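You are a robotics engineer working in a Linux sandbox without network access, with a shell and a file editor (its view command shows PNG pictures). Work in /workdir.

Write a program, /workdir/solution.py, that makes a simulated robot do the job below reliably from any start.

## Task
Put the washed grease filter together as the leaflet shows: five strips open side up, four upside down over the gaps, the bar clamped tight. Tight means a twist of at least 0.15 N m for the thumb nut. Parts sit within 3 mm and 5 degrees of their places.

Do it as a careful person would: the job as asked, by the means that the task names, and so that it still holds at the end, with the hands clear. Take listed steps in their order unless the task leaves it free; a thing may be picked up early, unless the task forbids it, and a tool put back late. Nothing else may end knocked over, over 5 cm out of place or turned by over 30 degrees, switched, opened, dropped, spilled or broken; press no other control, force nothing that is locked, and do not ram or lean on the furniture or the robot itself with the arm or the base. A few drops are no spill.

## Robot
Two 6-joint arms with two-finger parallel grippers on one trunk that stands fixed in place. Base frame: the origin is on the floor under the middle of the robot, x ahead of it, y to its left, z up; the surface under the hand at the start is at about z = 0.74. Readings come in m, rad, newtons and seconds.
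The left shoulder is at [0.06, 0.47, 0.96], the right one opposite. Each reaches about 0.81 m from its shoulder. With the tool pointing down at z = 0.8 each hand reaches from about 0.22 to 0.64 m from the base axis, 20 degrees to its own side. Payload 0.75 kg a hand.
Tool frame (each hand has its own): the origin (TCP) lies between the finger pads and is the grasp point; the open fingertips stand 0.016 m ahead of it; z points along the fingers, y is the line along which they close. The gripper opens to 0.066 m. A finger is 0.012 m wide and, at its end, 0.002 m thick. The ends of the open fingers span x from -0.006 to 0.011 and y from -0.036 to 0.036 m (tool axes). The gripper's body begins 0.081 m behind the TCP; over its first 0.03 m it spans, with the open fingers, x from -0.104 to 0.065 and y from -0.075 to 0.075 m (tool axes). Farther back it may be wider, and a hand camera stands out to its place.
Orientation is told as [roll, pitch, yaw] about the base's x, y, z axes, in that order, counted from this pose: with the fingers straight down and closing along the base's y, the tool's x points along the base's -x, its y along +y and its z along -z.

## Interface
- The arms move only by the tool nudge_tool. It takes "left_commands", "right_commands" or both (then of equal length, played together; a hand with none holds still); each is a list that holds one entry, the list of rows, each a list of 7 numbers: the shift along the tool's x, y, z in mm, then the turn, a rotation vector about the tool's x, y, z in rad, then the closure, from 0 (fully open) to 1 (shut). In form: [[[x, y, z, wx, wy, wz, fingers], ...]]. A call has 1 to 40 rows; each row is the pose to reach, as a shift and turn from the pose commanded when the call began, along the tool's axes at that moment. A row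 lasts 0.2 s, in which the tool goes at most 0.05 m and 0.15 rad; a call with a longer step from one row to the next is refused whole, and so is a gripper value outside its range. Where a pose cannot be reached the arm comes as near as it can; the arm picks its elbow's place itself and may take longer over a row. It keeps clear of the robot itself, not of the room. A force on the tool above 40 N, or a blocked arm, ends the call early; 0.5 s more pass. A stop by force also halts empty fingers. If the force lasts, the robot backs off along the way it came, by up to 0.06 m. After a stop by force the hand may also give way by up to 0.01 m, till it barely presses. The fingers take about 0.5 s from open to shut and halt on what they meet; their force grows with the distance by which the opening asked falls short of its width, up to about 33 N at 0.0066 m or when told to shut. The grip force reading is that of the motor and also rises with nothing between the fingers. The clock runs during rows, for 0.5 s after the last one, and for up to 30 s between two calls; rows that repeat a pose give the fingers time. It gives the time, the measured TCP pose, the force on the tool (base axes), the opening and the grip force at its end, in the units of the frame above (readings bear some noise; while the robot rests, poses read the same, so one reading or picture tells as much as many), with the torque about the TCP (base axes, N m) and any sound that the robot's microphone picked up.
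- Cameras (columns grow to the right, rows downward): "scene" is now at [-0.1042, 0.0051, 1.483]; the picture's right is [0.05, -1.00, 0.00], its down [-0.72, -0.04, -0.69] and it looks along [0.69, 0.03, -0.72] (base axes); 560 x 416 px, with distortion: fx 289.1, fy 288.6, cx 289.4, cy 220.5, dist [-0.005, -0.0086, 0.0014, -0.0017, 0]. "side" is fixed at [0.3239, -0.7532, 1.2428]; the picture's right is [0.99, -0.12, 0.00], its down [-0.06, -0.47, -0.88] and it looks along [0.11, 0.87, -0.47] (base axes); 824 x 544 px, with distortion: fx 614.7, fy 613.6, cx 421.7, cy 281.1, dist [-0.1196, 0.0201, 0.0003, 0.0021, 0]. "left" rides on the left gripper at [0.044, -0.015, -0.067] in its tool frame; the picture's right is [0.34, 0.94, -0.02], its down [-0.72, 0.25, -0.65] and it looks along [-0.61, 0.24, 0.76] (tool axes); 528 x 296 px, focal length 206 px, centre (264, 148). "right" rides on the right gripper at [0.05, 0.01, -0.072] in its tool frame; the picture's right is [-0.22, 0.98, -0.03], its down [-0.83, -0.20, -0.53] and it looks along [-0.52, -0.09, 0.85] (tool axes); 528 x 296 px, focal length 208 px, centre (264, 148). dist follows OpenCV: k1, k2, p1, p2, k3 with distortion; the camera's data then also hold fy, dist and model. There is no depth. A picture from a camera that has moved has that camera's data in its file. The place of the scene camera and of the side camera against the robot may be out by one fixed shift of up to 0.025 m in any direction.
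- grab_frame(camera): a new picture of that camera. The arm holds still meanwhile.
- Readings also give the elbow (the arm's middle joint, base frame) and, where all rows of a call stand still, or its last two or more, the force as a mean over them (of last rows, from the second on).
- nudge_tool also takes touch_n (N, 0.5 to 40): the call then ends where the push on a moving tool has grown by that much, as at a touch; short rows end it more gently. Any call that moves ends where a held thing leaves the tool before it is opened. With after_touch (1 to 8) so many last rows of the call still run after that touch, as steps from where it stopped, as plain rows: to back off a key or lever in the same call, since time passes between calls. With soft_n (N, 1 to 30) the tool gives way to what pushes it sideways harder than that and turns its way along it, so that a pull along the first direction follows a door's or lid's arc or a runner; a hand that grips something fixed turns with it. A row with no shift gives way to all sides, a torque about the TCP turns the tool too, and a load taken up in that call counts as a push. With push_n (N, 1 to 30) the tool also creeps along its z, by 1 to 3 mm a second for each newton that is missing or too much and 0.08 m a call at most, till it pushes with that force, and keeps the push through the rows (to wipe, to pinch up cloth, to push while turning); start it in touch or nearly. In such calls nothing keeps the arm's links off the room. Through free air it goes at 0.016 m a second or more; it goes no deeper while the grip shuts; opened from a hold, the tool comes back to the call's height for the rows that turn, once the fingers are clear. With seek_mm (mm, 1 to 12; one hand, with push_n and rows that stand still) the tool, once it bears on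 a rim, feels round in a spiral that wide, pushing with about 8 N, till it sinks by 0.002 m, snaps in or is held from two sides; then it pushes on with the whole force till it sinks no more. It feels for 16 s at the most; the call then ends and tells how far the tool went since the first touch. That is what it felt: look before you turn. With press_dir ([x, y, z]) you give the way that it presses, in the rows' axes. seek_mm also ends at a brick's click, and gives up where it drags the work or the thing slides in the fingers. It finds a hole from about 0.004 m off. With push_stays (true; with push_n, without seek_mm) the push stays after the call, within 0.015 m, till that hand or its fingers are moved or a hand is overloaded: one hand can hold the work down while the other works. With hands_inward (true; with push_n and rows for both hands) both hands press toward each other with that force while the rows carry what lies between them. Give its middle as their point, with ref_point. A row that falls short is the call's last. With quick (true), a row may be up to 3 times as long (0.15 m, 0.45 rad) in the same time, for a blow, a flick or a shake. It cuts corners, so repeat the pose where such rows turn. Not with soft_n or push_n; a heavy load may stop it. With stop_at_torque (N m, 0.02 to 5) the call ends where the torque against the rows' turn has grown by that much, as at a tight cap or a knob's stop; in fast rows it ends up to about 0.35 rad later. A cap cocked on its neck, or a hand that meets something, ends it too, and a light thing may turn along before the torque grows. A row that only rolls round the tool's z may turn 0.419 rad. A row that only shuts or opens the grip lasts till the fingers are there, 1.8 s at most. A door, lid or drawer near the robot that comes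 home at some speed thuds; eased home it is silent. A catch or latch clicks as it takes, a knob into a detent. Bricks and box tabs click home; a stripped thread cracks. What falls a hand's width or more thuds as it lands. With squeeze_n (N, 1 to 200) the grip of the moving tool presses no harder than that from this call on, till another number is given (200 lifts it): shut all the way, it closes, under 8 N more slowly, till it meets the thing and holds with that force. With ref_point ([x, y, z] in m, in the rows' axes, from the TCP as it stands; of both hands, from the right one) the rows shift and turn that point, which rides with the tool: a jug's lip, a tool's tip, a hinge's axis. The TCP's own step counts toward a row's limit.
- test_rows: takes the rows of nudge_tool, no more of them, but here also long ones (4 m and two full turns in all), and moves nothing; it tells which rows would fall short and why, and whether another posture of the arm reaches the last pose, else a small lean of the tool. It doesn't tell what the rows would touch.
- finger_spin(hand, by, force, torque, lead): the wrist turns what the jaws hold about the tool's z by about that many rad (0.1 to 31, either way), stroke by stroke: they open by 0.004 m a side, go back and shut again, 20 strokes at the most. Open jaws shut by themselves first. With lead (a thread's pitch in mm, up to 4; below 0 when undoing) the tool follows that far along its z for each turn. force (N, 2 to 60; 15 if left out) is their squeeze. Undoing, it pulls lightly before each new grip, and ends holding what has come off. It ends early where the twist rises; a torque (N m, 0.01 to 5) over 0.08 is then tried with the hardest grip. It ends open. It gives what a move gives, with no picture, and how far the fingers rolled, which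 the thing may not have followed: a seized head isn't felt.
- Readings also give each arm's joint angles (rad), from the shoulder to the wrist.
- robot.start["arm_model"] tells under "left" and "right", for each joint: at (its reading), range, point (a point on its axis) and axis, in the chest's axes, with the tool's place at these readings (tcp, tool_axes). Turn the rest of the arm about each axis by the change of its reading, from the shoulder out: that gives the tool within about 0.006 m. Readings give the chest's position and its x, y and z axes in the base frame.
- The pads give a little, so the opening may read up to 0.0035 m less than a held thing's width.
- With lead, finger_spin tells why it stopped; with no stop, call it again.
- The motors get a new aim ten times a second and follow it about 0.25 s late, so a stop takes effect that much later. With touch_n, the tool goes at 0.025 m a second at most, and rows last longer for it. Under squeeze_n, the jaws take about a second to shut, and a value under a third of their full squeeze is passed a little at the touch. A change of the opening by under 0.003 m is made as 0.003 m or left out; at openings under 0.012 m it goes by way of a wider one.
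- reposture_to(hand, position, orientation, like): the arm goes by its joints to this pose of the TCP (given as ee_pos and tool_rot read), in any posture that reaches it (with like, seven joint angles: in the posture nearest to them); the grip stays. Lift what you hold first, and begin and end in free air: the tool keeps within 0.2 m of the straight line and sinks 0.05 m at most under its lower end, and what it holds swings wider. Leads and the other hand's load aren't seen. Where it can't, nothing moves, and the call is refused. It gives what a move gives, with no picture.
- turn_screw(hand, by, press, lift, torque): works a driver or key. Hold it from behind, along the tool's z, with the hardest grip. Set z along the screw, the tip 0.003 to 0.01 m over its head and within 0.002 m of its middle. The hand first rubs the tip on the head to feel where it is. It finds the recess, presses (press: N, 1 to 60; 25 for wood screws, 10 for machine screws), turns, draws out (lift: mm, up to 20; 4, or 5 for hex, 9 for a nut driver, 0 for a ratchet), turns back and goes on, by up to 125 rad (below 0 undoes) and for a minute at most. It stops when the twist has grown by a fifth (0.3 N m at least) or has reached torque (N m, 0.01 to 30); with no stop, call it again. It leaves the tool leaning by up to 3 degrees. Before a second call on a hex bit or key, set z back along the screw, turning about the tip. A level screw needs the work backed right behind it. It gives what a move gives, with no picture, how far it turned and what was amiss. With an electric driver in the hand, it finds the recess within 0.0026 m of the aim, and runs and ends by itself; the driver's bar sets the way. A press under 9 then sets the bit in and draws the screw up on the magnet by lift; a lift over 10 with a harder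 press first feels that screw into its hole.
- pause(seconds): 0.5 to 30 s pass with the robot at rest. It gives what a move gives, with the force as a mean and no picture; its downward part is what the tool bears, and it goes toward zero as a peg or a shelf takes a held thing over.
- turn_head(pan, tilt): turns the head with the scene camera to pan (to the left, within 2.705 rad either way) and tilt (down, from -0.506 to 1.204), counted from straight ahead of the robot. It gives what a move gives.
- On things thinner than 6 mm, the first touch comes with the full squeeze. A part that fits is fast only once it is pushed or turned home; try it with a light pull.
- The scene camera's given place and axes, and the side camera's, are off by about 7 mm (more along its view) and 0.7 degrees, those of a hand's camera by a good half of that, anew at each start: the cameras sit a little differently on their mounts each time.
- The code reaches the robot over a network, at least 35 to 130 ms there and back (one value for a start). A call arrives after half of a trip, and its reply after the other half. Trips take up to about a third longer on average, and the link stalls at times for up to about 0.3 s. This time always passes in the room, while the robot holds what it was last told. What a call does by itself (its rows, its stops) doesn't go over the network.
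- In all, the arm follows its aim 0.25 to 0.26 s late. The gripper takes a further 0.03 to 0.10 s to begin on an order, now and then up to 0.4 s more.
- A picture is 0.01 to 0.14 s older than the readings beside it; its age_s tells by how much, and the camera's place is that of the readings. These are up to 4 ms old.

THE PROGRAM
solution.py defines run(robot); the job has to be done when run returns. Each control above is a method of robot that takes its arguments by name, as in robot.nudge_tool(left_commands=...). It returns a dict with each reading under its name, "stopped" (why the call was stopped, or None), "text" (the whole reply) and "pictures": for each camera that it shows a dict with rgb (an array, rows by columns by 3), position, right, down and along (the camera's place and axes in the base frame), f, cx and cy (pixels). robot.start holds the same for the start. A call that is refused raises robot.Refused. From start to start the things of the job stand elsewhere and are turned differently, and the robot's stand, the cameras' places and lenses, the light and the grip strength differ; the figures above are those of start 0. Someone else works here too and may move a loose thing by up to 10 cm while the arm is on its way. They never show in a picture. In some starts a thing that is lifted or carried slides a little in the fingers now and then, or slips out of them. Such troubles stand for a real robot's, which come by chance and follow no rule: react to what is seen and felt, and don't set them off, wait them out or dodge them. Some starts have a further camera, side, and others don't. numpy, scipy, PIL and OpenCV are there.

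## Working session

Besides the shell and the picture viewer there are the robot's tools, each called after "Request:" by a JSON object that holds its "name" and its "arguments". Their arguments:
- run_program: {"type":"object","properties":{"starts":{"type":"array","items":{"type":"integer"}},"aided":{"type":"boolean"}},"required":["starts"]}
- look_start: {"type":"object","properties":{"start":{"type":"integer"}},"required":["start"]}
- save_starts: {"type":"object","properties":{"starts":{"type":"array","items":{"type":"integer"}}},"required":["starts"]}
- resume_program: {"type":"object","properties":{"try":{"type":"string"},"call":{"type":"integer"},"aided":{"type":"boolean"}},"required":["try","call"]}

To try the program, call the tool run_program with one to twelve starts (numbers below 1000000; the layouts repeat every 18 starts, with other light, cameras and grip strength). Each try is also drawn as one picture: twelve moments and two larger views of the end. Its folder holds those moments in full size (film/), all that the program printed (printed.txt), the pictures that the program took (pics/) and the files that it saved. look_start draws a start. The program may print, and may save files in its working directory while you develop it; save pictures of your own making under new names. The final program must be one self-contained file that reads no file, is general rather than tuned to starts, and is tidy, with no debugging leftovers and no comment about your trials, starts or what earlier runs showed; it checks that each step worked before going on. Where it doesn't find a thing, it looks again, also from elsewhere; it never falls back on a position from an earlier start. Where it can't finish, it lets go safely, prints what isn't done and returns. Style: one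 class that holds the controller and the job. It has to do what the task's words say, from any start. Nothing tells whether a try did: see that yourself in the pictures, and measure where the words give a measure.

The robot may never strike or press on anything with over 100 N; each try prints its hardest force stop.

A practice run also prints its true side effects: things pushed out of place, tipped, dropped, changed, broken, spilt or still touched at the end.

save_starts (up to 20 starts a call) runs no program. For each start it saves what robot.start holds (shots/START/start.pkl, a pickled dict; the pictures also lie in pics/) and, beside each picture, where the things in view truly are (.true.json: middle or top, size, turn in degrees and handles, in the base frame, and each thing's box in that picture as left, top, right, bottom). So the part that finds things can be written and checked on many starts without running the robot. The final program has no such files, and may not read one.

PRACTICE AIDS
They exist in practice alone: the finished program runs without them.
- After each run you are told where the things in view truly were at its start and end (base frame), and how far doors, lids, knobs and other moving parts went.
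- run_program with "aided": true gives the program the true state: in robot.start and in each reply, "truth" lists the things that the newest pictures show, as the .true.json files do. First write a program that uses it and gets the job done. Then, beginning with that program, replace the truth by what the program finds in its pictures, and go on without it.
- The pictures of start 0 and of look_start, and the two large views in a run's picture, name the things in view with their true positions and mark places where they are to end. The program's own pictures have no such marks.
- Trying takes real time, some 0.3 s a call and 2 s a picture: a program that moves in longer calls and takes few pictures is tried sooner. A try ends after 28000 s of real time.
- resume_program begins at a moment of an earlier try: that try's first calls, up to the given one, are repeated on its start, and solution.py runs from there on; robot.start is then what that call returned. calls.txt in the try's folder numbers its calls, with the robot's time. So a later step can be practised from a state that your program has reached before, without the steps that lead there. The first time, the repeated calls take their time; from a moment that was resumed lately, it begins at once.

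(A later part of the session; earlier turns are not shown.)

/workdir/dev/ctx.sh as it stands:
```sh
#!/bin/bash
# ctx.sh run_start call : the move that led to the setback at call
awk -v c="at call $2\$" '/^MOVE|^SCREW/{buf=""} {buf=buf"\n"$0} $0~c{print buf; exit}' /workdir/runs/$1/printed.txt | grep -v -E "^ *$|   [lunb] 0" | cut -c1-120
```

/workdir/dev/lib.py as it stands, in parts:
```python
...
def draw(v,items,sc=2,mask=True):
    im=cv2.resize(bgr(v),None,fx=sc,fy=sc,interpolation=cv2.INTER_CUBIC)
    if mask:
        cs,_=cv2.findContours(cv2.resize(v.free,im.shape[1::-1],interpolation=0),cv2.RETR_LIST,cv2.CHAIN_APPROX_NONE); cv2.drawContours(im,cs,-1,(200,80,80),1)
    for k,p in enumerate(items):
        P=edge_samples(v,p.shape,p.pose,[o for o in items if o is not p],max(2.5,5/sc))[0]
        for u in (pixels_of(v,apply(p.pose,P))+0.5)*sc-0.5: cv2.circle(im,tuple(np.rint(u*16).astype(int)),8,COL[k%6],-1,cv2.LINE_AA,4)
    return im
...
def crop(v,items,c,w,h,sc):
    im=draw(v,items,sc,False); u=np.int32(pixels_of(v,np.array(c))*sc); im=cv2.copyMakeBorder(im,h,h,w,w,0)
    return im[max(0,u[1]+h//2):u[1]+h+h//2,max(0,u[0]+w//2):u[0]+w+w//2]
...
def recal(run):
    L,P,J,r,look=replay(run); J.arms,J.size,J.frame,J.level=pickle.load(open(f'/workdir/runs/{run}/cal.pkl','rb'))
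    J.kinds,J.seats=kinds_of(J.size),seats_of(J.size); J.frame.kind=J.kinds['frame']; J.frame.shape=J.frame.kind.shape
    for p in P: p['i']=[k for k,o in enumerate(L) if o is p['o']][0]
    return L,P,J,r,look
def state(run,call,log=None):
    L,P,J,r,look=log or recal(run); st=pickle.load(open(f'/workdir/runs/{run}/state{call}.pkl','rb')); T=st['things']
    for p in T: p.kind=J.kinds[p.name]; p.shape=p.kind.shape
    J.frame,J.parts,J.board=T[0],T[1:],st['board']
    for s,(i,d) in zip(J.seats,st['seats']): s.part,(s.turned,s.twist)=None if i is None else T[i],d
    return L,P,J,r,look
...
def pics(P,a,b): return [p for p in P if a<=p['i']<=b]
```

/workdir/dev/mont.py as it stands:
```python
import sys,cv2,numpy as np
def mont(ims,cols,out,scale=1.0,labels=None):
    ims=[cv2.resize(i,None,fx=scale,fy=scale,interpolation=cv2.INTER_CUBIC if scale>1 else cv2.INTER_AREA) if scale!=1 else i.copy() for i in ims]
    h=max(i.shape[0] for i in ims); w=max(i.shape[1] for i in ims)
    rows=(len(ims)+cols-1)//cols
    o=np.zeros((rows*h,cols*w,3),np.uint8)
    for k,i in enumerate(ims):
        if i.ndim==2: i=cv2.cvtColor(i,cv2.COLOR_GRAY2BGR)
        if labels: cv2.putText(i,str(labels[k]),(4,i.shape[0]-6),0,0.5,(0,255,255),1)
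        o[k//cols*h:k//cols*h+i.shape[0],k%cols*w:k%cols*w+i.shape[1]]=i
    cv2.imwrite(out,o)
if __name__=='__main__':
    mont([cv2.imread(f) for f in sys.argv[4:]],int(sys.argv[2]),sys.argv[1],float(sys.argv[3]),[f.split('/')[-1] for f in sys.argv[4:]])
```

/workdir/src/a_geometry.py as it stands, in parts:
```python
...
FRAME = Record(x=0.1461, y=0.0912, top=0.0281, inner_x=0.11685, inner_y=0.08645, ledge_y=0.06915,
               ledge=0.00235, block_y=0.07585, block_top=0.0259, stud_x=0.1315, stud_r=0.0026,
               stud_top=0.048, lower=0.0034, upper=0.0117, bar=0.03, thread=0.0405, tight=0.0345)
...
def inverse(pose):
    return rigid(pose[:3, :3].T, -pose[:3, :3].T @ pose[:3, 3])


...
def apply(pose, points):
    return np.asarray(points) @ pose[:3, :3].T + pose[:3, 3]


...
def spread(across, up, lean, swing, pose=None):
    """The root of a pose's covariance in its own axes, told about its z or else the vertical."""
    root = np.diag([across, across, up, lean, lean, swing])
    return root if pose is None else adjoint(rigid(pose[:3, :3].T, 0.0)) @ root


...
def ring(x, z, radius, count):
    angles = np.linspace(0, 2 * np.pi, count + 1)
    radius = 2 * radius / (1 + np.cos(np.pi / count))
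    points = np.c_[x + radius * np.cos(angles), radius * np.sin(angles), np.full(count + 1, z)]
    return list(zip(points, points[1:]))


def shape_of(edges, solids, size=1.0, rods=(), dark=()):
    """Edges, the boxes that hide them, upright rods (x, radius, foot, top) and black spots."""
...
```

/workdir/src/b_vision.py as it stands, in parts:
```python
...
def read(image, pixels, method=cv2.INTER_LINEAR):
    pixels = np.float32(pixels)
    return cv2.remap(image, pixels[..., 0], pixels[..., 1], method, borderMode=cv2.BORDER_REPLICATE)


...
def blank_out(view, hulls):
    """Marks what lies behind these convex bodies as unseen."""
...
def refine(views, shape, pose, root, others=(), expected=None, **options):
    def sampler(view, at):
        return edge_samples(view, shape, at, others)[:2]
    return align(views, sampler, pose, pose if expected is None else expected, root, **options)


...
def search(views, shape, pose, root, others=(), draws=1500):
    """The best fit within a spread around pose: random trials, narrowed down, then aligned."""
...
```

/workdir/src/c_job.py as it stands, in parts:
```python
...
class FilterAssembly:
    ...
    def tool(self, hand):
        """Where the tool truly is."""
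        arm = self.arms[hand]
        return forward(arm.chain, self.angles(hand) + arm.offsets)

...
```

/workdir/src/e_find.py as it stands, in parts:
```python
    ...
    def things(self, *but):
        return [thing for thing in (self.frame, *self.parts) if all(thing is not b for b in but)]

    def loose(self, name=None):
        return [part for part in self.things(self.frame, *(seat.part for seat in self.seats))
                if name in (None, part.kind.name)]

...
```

View /workdir/v/a.png

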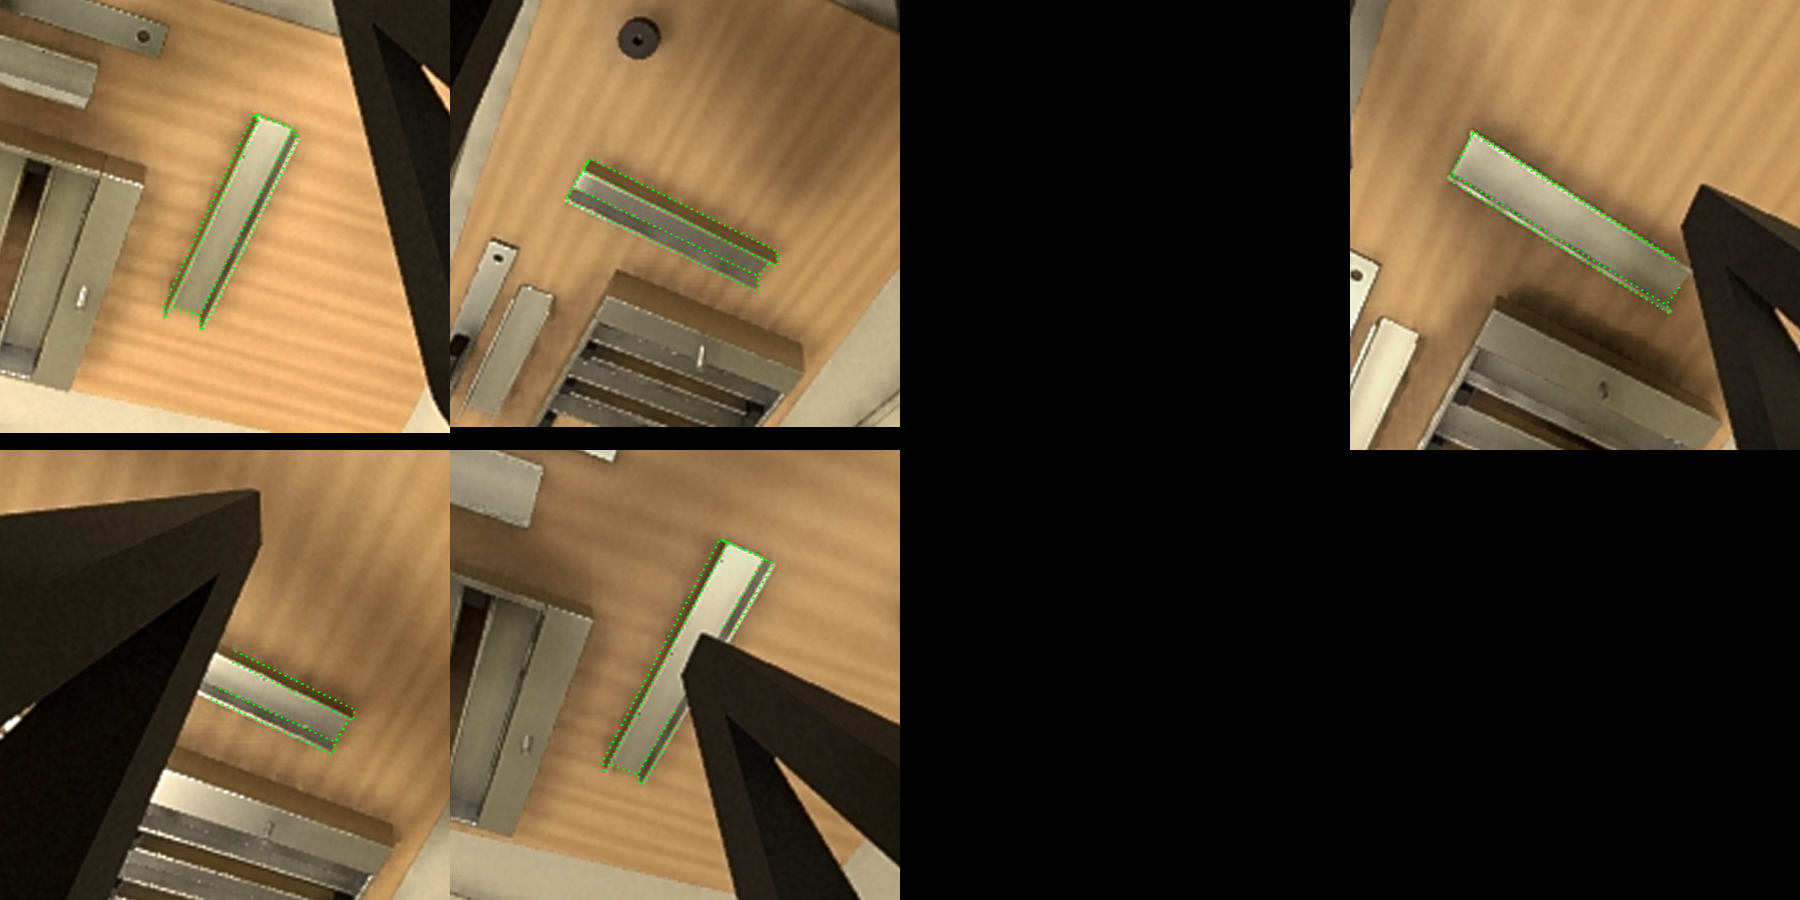

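```bash
cd /workdir && dev/ctx.sh 019_start2 912; dev/ctx.sh 019_start2 1205;  dev/ctx.sh 019_start3 724; dev/ctx.sh 019_start4 894; dev/ctx.sh 019_start4 418; dev/ctx.sh 019_start15 475
```

```text
MOVE nut right cost 0.0 lean 0.00 [0. 0. 7.] seat -130 call 853
   found err [-2.1  1.  -0.6] tilt 0/0 0.74 0.74 moved 0.6
   settle 1 [-0.2  0.4 -0.2]
   down [-0.1  0.4 -0.6]
   gap 24.4 of 26.0 27.8
   hold 0.68 [-0.3  0.2  0.2  5.   2.3 -0. ] err [-2.4  0.   0.3] tilt 0/0
   frame 0.67 184 [-0.  -1.7 -2.3]
   settle 5 [ 1.6  1.1 -0.4  1.6  1.1 -0.4]
   in [-0.4  1.   8.1] [4.3, 2.0, 13.1]
   hold 0.67 [ 0.2 -0.2 -0.4  1.   4.5  0. ] err [-3.4 -0.7  0.2] tilt 0/0
   frame 0.65 170 [-0.  -0.3 -3.9]
   settle 4 [ 0.4  0.1 -0.3  0.4  0.  -0.4]
   in [2.3 1.2 8.8] [-7.5, -6.3, 7.7]
   hold 0.68 [0.6 0.1 0.8 2.3 1.8 0. ] err [-4.7 -0.8 -0.2] tilt 1/0
   frame 0.67 170 [0.1 0.1 0.3]
   settle 2 [ 0.3  0.  -1.6  0.3 -0.  -1.7]
   in [0.9 2.4 8. ] [1.9, 1.3, 9.7]
   hold 0.71 [-0.7  0.1 -0.4  3.7  1.9  0. ] err [-4.1 -0.5 -0.5] tilt 1/0
   frame 0.65 170 [-0.2  0.1  0.9]
   settle 4 [-0.6 -0.8 -1.9 -0.6 -0.8 -2. ]
   in [2.9 2.1 7.8] [4.9, 4.2, 11.5]
   hold 0.69 [ 0.4 -0.1  0.4  0.9 10.8  0. ] err [-4.   0.  -0.4] tilt 2/1
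   frame 0.66 172 [ 0.1 -0.3 -0.2]
   settle 5 [-0.4  0.1  0.2 -0.4  0.2  0.3]
   in [1.9 1.4 7.6] [6.1, 4.9, 9.5]
Setback: the nut won't go into its place
   at call 912
MOVE nut right cost 1.4 lean 0.00 [0. 0. 7.] seat -130 call 1152
   found err [-1.1  0.6 -0.6] tilt 0/0 0.71 0.71 moved 1.2
   settle 1 [ 0.5 -0.1 -2.5]
   down [-0.7 -1.6 -3.9]
   gap 24.1 of 26.0 27.2
   hold 0.60 [ 0.2  0.3  0.5  1.3 -2.5 -0. ] err [-0.3 -0.6 -0.5] tilt 1/1
   frame 0.68 189 [-0.2 -1.4  2.5]
   settle 4 [ 0.5  0.1 -1.7  0.5  0.1 -1.7]
   in [0.7 0.2 8.3] [-5.8, -6.2, 11.9]
   hold 0.64 [ 0.2 -0.2  0.2 -7.8 -0.7 -0.1] err [-2.9 -0.5 -0.7] tilt 0/0
   frame 0.71 194 [ 0.1 -0.3  4. ]
   settle 2 [ 0.5  0.5 -0.2  0.5  0.4 -0.1]
   in [1.8 1.5 8.1] [-1.9, -1.4, 8.6]
   hold 0.65 [-0.   0.2 -0.   2.8 -1.9  0.1] err [-2.1 -1.1 -0.6] tilt 1/1
   frame 0.68 196 [-0.3  0.5 -1.9]
   settle 4 [-0.2  1.   0.6 -0.2  1.   0.7]
   in [3.1 4.6 7.8] [-2.1, 0.0, 11.6]
   hold 0.63 [-0.  -0.2  0.  -4.7 -0.2 -0.2] err [-2.7 -0.7 -0.7] tilt 1/1
   frame 0.68 199 [ 0.1 -0.   1.3]
   settle 2 [-0.4 -0.2 -1.2 -0.4 -0.2 -1.2]
   in [2.2 2.1 8. ] [0.5, -0.1, 10.0]
   hold 0.65 [-0.1 -0.   0.2 -1.7 -2.4 -0.1] err [-2.5 -1.  -0.8] tilt 1/0
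   frame 0.66 202 [ 0.   0.1 -1.5]
   settle 4 [ 0.3  0.3 -1.   0.3  0.2 -1. ]
   in [-0.5 -0.7  7.1] [-1.3, -1.2, 11.5]
Setback: the nut won't go into its place
   at call 1205
MOVE nut left cost 0.0 lean 0.00 [0. 0. 5.] seat 116 call 672
   found err [-0.7  0.6 -0.5] tilt 0/0 0.77 0.77 moved 1.0
   settle 2 [ 0.4 -0.1  1. ]
   down [-0.6 -0.4  0. ]
   gap 21.4 of 23.2 32.8
   hold 0.68 [ 0.1  0.1 -0.4  4.  -0.4  0. ] err [-1.1  0.6  0.3] tilt 0/1
   frame 0.74 310 [-0.5  1.2 -1.1]
   settle 3 [-0.1 -0.3 -1.4 -0.1 -0.3 -1.4]
   in [ 0.5 -1.8  9. ] [1.9, -2.5, 13.9]
   hold 0.71 [ 0.3 -0.2  0.7 -0.8  2.9 -0.1] err [0.4 1.  0.8] tilt 0/1
   frame 0.73 288 [-0.  -0.4 -1. ]
   settle 3 [ 0.3 -0.5  1.7  0.3 -0.6  1.7]
   in [ 0.9 -2.5  8.3] [5.5, -4.3, 12.0]
   hold 0.67 [-0.6  0.2 -0.5  4.5  0.4  0. ] err [0.  1.3 0.3] tilt 0/0
   frame 0.72 309 [0.1 0.3 0.9]
   settle 2 [ 0.2 -0.4  1.7  0.2 -0.4  1.7]
   in [0.4 0.1 7.5] [5.9, -3.7, 11.4]
   hold 0.70 [-0.  -0.  -0.2  1.   0.7 -0.1] err [ 1.2  0.8 -0. ] tilt 1/0
   frame 0.73 307 [-0.3 -0.2 -0.1]
   settle 1 [-0.2  0.7  0.1 -0.2  0.8  0.1]
   in [-1.  -0.6  8.6] [-8.6, 8.5, 7.1]
   hold 0.70 [ 0.6 -0.1  0.3  0.1 -0.2 -0.1] err [1.4 1.  0.4] tilt 1/0
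   frame 0.74 298 [ 0.2 -0.1  0.3]
   settle 2 [-0.8  0.3 -0.4 -0.8  0.3 -0.4]
   in [ 1.6 -0.6  7.2] [7.9, -7.7, 6.4]
Setback: the nut won't go into its place
   at call 724
MOVE nut left cost 0.0 lean 0.00 [0. 0. 6.] seat 126 call 885
   found err [ 6.2 -0.2  0.5] tilt 0/0 0.64 0.64 moved 0.4
   settle 2 [0.1 0.1 0.5]
   down [ 0.7 -2.3  5.6]
Setback: the fingers didn't get down round the nut
   at call 894
MOVE lower strip left cost 3.1 lean 0.16 [-43. -15.   5.] seat -96 call 393
   found err [ 3.2  2.1 -0.1] tilt 0/0 0.81 0.69 moved 0.4
   settle 2 [ 1.  -0.5  1.3]
   down [ 1.9 -0.9  1.2]
   gap 1.1 of 1.3 23.8
   hold 0.80 [ 4.2 -0.1 -1.  68.7  9.1  9.9] err [-5.  -1.4  3.7] tilt 4/1
   frame 0.60 431 [-0.1 -0.4 -0.7]
   settle 4 [0.6 0.7 1.8 0.6 0.8 1.6]
   in [ 0.5 -1.6  7.7] [-12.0, 10.5, 6.4]
   hold 0.82 [ -0.4  -0.3   0.1   4.1 -64.7  -3.4] err [-4.8 -0.9  3. ] tilt 5/4
   frame 0.59 426 [-0.1  0.4 -2.6]
Setback: the lower strip has turned too far in the fingers
   at call 418
MOVE lower strip left cost 1.1 lean 0.00 [  0. -16.   6.] seat 102 call 410
   found err [-5.2  1.  -3.7] tilt 5/5 0.81 0.81 moved 0.9
   settle 3 [0.3 0.7 1. ]
   down [1.1 0.  1.7]
   gap 1.1 of 1.3 33.2
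   hold 0.83 [  0.5   0.2  -1.  107.1  18.1  -3.4] err [-1.4  0.6 -3.2] tilt 6/1
   frame 0.58 366 [-0.2  0.4 -1.1]
   settle 3 [-0.1 -0.5 -1.1 -0.1 -0.5 -1. ]
   in [-0.4 -0.1 -0.7] [4.3, -2.2, -0.1]
   in [3.  0.8 6.4] [3.1, -0.6, 9.9]
   hold 0.79 [-0.6 -0.2  0.1 10.9  0.3 -2.8] err [ 0.8  0.5 -3.5] tilt 7/1
   frame 0.56 389 [-0.1 -1.2 -4.8]
   settle 5 [-0.9  0.5 -0.5 -0.9  0.8 -0.5]
   in [-1.9  0.4 -3.1] [8.1, -5.2, -3.2]
   in [2.7 1.  7. ] [5.1, -3.5, 5.6]
   hold 0.84 [ 0.6  0.2 -0.6 -6.8 15.5  3.5] err [-1.   1.1 -3.5] tilt 7/2
   frame 0.56 395 [-0.1 -0.7 -4.1]
   settle 2 [-0.4  0.  -2.1 -0.4 -0.3 -1.9]
   in [-0.9  0.7 -1.7] [6.5, -4.6, -3.3]
   in [2.9 0.9 7. ] [5.4, -2.4, 4.9]
   hold 0.85 [-0.  -0.1 -0.1 -1.7 12.5  0.1] err [ 0.2  0.5 -2.4] tilt 7/2
   frame 0.56 389 [-0.  -1.4 -9.3]
   settle 5 [-0.6  1.5 -0.9 -0.6  1.6 -1.2]
   in [ 0.2 -0.3 -2. ] [5.1, -4.2, -1.4]
   in [5.  0.4 7. ] [6.2, -3.4, 3.8]
   hold 0.84 [-0.1  0.   0.1  6.9 12.4 -0.8] err [ 0.8  1.2 -2.8] tilt 8/3
   frame 0.56 387 [ -0.2  -2.2 -11.5]
   settle 3 [-0.5  0.6 -1.2 -0.5 -0.  -0.6]
   in [ 0.8 -2.   4.6] [5.8, -4.3, 1.7]
   in [ 6.4 -1.8 16.2] [1.6, -0.2, 12.5]
Setback: the lower strip won't go into its place
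   at call 475
```

```bash
cd /workdir/dev && export OMP_NUM_THREADS=1 && cat > t8.py <<'E'
from lib import *
ims=[]
for run,c,e,sx in (('019_start2',852,912,-1),('019_start2',1151,1205,-1),('019_start3',671,724,1)):
    L,P,J,r,look=state(run,e)
    ps=pics(P,c,e); print([(p['i'],p['cam']) for p in ps]); ps=ps[-3:]; vs=[look(p) for p in ps]
    stud=apply(J.frame.pose,J.size*np.array([sx*FRAME.stud_x,0,0.04]))
    ims+=[draw(vs[0],J.things(),1.25)]+[crop(v,J.things(),stud,400,370,4) for v in vs]
o=np.vstack([np.hstack([cv2.copyMakeBorder(i,0,370-i.shape[0],0,max(0,400-i.shape[1]),0) for i in ims[k:k+4]]) for k in (0,4,8)]); cv2.imwrite('/workdir/v/a.png',o)
E
python3 t8.py
```

```text
[(852, 'right'), (856, 'right'), (858, 'right'), (864, 'right'), (866, 'left'), (867, 'right'), (875, 'right'), (877, 'left'), (878, 'right'), (885, 'right'), (887, 'left'), (888, 'right'), (893, 'right'), (895, 'left'), (896, 'right'), (903, 'right'), (905, 'left'), (906, 'right')]
[(1151, 'right'), (1155, 'right'), (1161, 'right'), (1163, 'left'), (1164, 'right'), (1171, 'right'), (1173, 'left'), (1174, 'right'), (1179, 'right'), (1181, 'left'), (1182, 'right'), (1189, 'right'), (1191, 'left'), (1192, 'right'), (1197, 'right'), (1199, 'left'), (1200, 'right')]
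[(671, 'right'), (676, 'left'), (678, 'left'), (685, 'left'), (687, 'left'), (688, 'right'), (694, 'left'), (696, 'left'), (697, 'right'), (703, 'left'), (705, 'left'), (706, 'right'), (711, 'left'), (713, 'left'), (714, 'right'), (718, 'left'), (720, 'left'), (721, 'right')]
```

View /workdir/v/a.png

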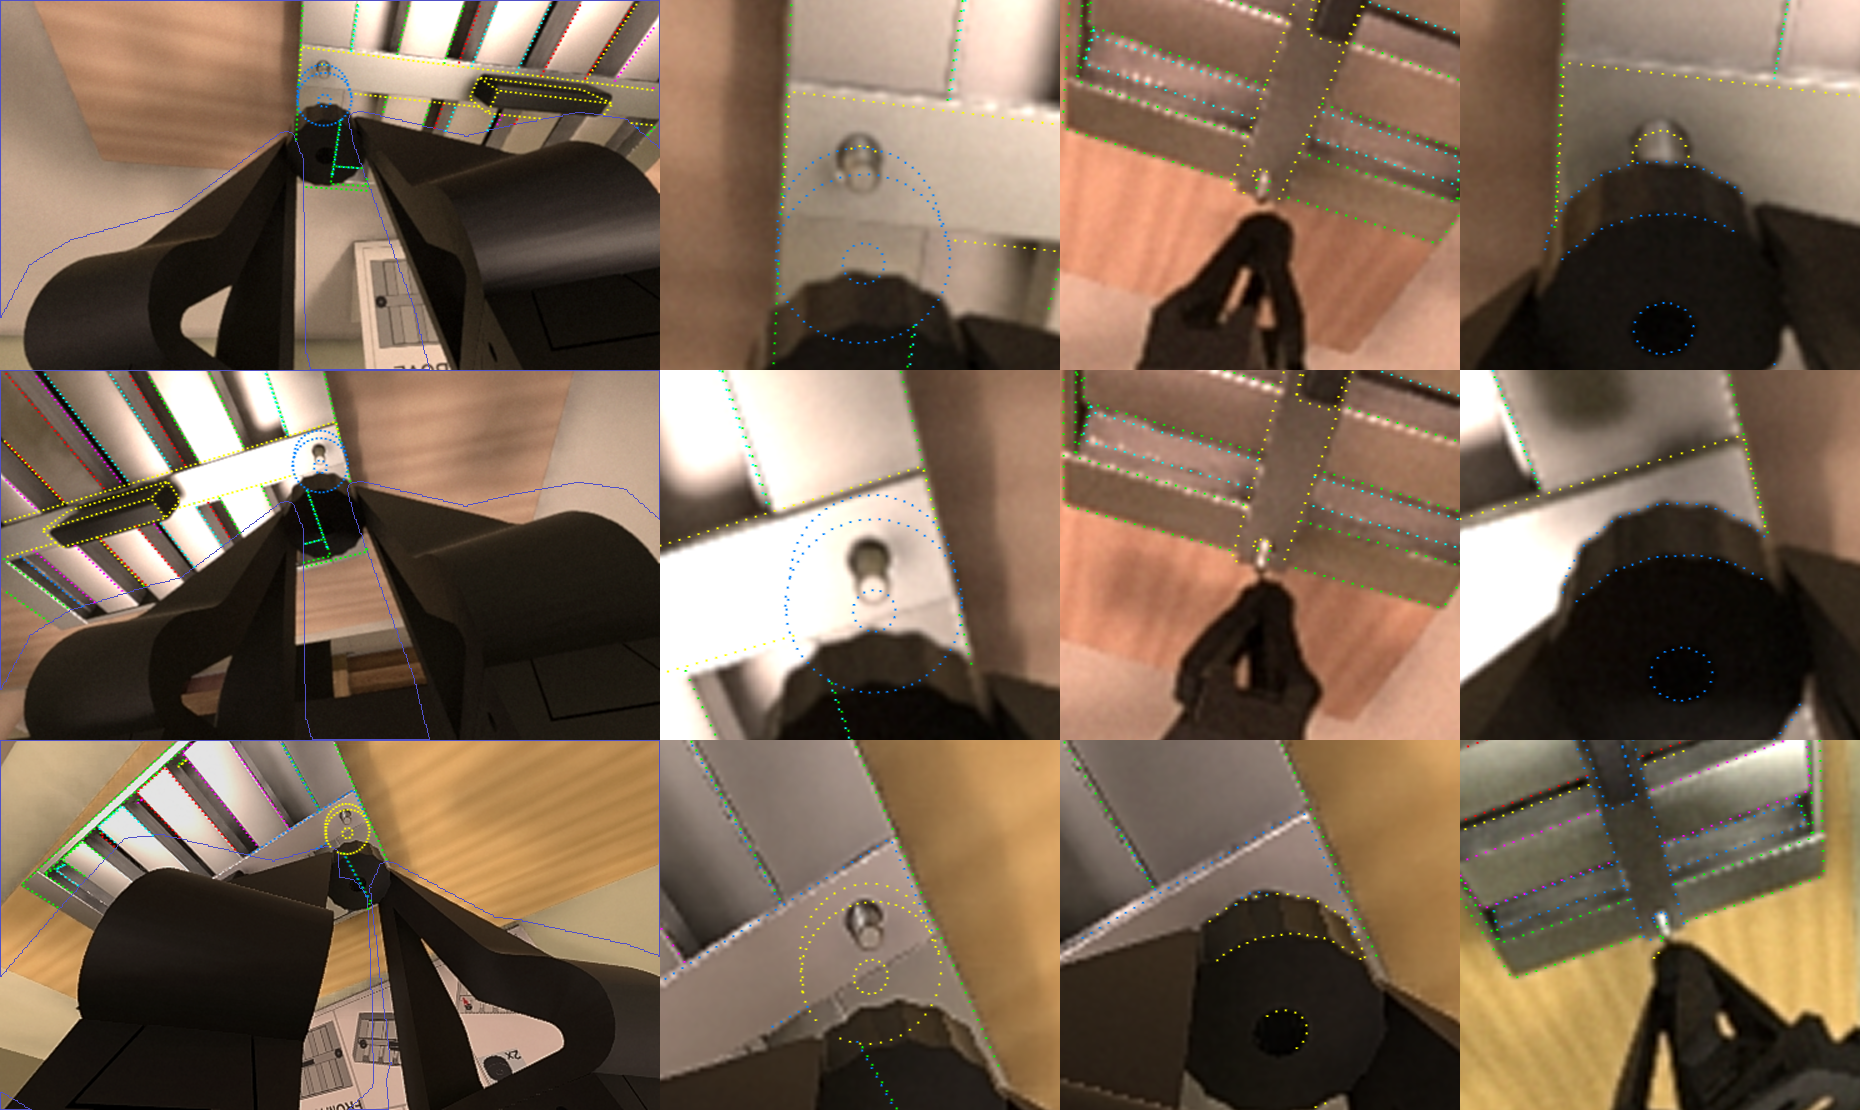

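```bash
cd /workdir/dev && export OMP_NUM_THREADS=1 && cat > t8.py <<'E'
from lib import *
import re
def stud_shape(size,x):
    return shape_of(ring(x,FRAME.stud_top,FRAME.stud_r,10),[],size,[(x,FRAME.stud_r,0.034,FRAME.stud_top)])
ims=[]
for k in (2,3,4,8,10,13,15):
    run=f'019_start{k}'; log=recal(run); txt=open(f'/workdir/runs/{run}/printed.txt').read()
    for m in re.finditer(r'MOVE nut (\w+) .* seat (-?\d+) call (\d+)\n(?:   .*\n)*?(SCREW \w+ call|Setback: the nut won.*\n   at call) (\d+)',txt):
        h,sx,c,ok,e=m.group(1),np.sign(int(m.group(2))),int(m.group(3)),m.group(4)[1]=='C',int(m.group(5))
        L,P,J,r,look=state(run,c-1,log)
        ps=pics(P,c,e-1)[2:]
        if ok: ps=ps[:-3]
        if len(ps)%3: continue
        ps=ps[-3:]; vs=[look(p) for p in ps]; tool=J.tool(h)
        nut=min(J.loose('nut'),key=lambda p:0); g=nut.kind.grasps[0]
        nut=Record(shape=nut.shape,pose=search([v for v in vs[1:] if v.hand==h],nut.shape,tool@inverse(g.pose),spread(.002,.002,.02,.001)).pose); hold=inverse(tool)@nut.pose
        oth=J.things(J.frame); S=J.size*np.array([sx*FRAME.stud_x,0,FRAME.stud_top])
        blank_out(vs[0],[apply(vs[0].tool@hold,nut.shape.edges[:,0])])
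        f0=search(vs,J.frame.shape,J.frame.pose,spread(.004,.0005,.002,.02),oth+[nut]).pose
        for v in vs[1:]: blank_out(v,[apply(nut.pose,nut.shape.edges[:,0])])
        f1=refine(vs,J.frame.shape,f0,spread(.0025,.0005,.002,.012),oth).pose
        own=[v for v in vs if v.hand==h]
        f2=refine(own,J.frame.shape,f1,spread(.0015,.001,.002,.006),oth).pose
        st=Record(shape=stud_shape(J.size,sx*FRAME.stud_x)); f3=st.pose=refine(own[:1],st.shape,f2,spread(.0015,.0003,.0002,.0006)).pose
        ims.append(crop(vs[0],[st],apply(f3,S),200,200,7))
        ref=apply(f0,S)
        if ok:
            i=next(i for i in range(ps[-1]['i'],e) if L[i][h+'_finger_gap']>g.width+0.002); J.reading=L[i-1]; ref=(J.tool(h)@hold)[:3,3]
        print(k,c,h,ok,*[((apply(f,S)-ref)[:2]*1000).round(1) for f in (f0,f1,f2,f3)],'dz %.1f'%((f2-f1)[2,3]*1000))
mont(ims,7,'/workdir/v/a.png')
E
python3 t8.py
```

```text
2 853 right False [0. 0.] [-0.1 -0. ] [-2.9 -0.3] [-3.1 -0.3] dz -0.2
2 985 left True [ 0.1 -0.3] [ 0.  -0.3] [ 0.  -0.2] [-0.1  0.3] dz 0.2
2 1278 right True [ 0.2 -0.3] [ 0.6 -0.2] [ 1.7 -0.3] [ 1.8 -0.6] dz -1.1
3 672 left False [0. 0.] [0. 0.] [ 0.5 -0.1] [0.8 0.1] dz -0.0
3 794 right True [-0.1  0.1] [-0.1  0.1] [-0.1  0.2] [-0.4 -0.7] dz -0.1
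4 734 right True [-0.2  0.4] [-0.3  0.4] [-0.2  0.4] [-0.5  0.6] dz 0.1
4 962 left True [-0.6  0.2] [-0.6  0.2] [-0.6  0.2] [-1.1  0.1] dz -0.1
8 822 right True [0.5 0.8] [0.4 0.9] [0.9 0.9] [0.7 1.2] dz -0.1
10 885 right True [0.5 0.1] [0.5 0.1] [0.5 0.2] [0.1 0.4] dz 0.0
10 1025 left True [0.6 0.5] [0.5 0.5] [0.5 0.5] [-0.2  0.7] dz 0.0
13 569 right True [0.2 0.1] [0.2 0.1] [0.3 0.1] [ 0.5 -0.1] dz 0.1
13 848 left True [-0.5 -0.1] [-0.5 -0.1] [-0.5 -0.1] [-0.5 -0.2] dz -0.0
15 837 right True [ 0.  -0.3] [-0.  -0.3] [-0.  -0.3] [-0.4 -0.4] dz -0.0
```

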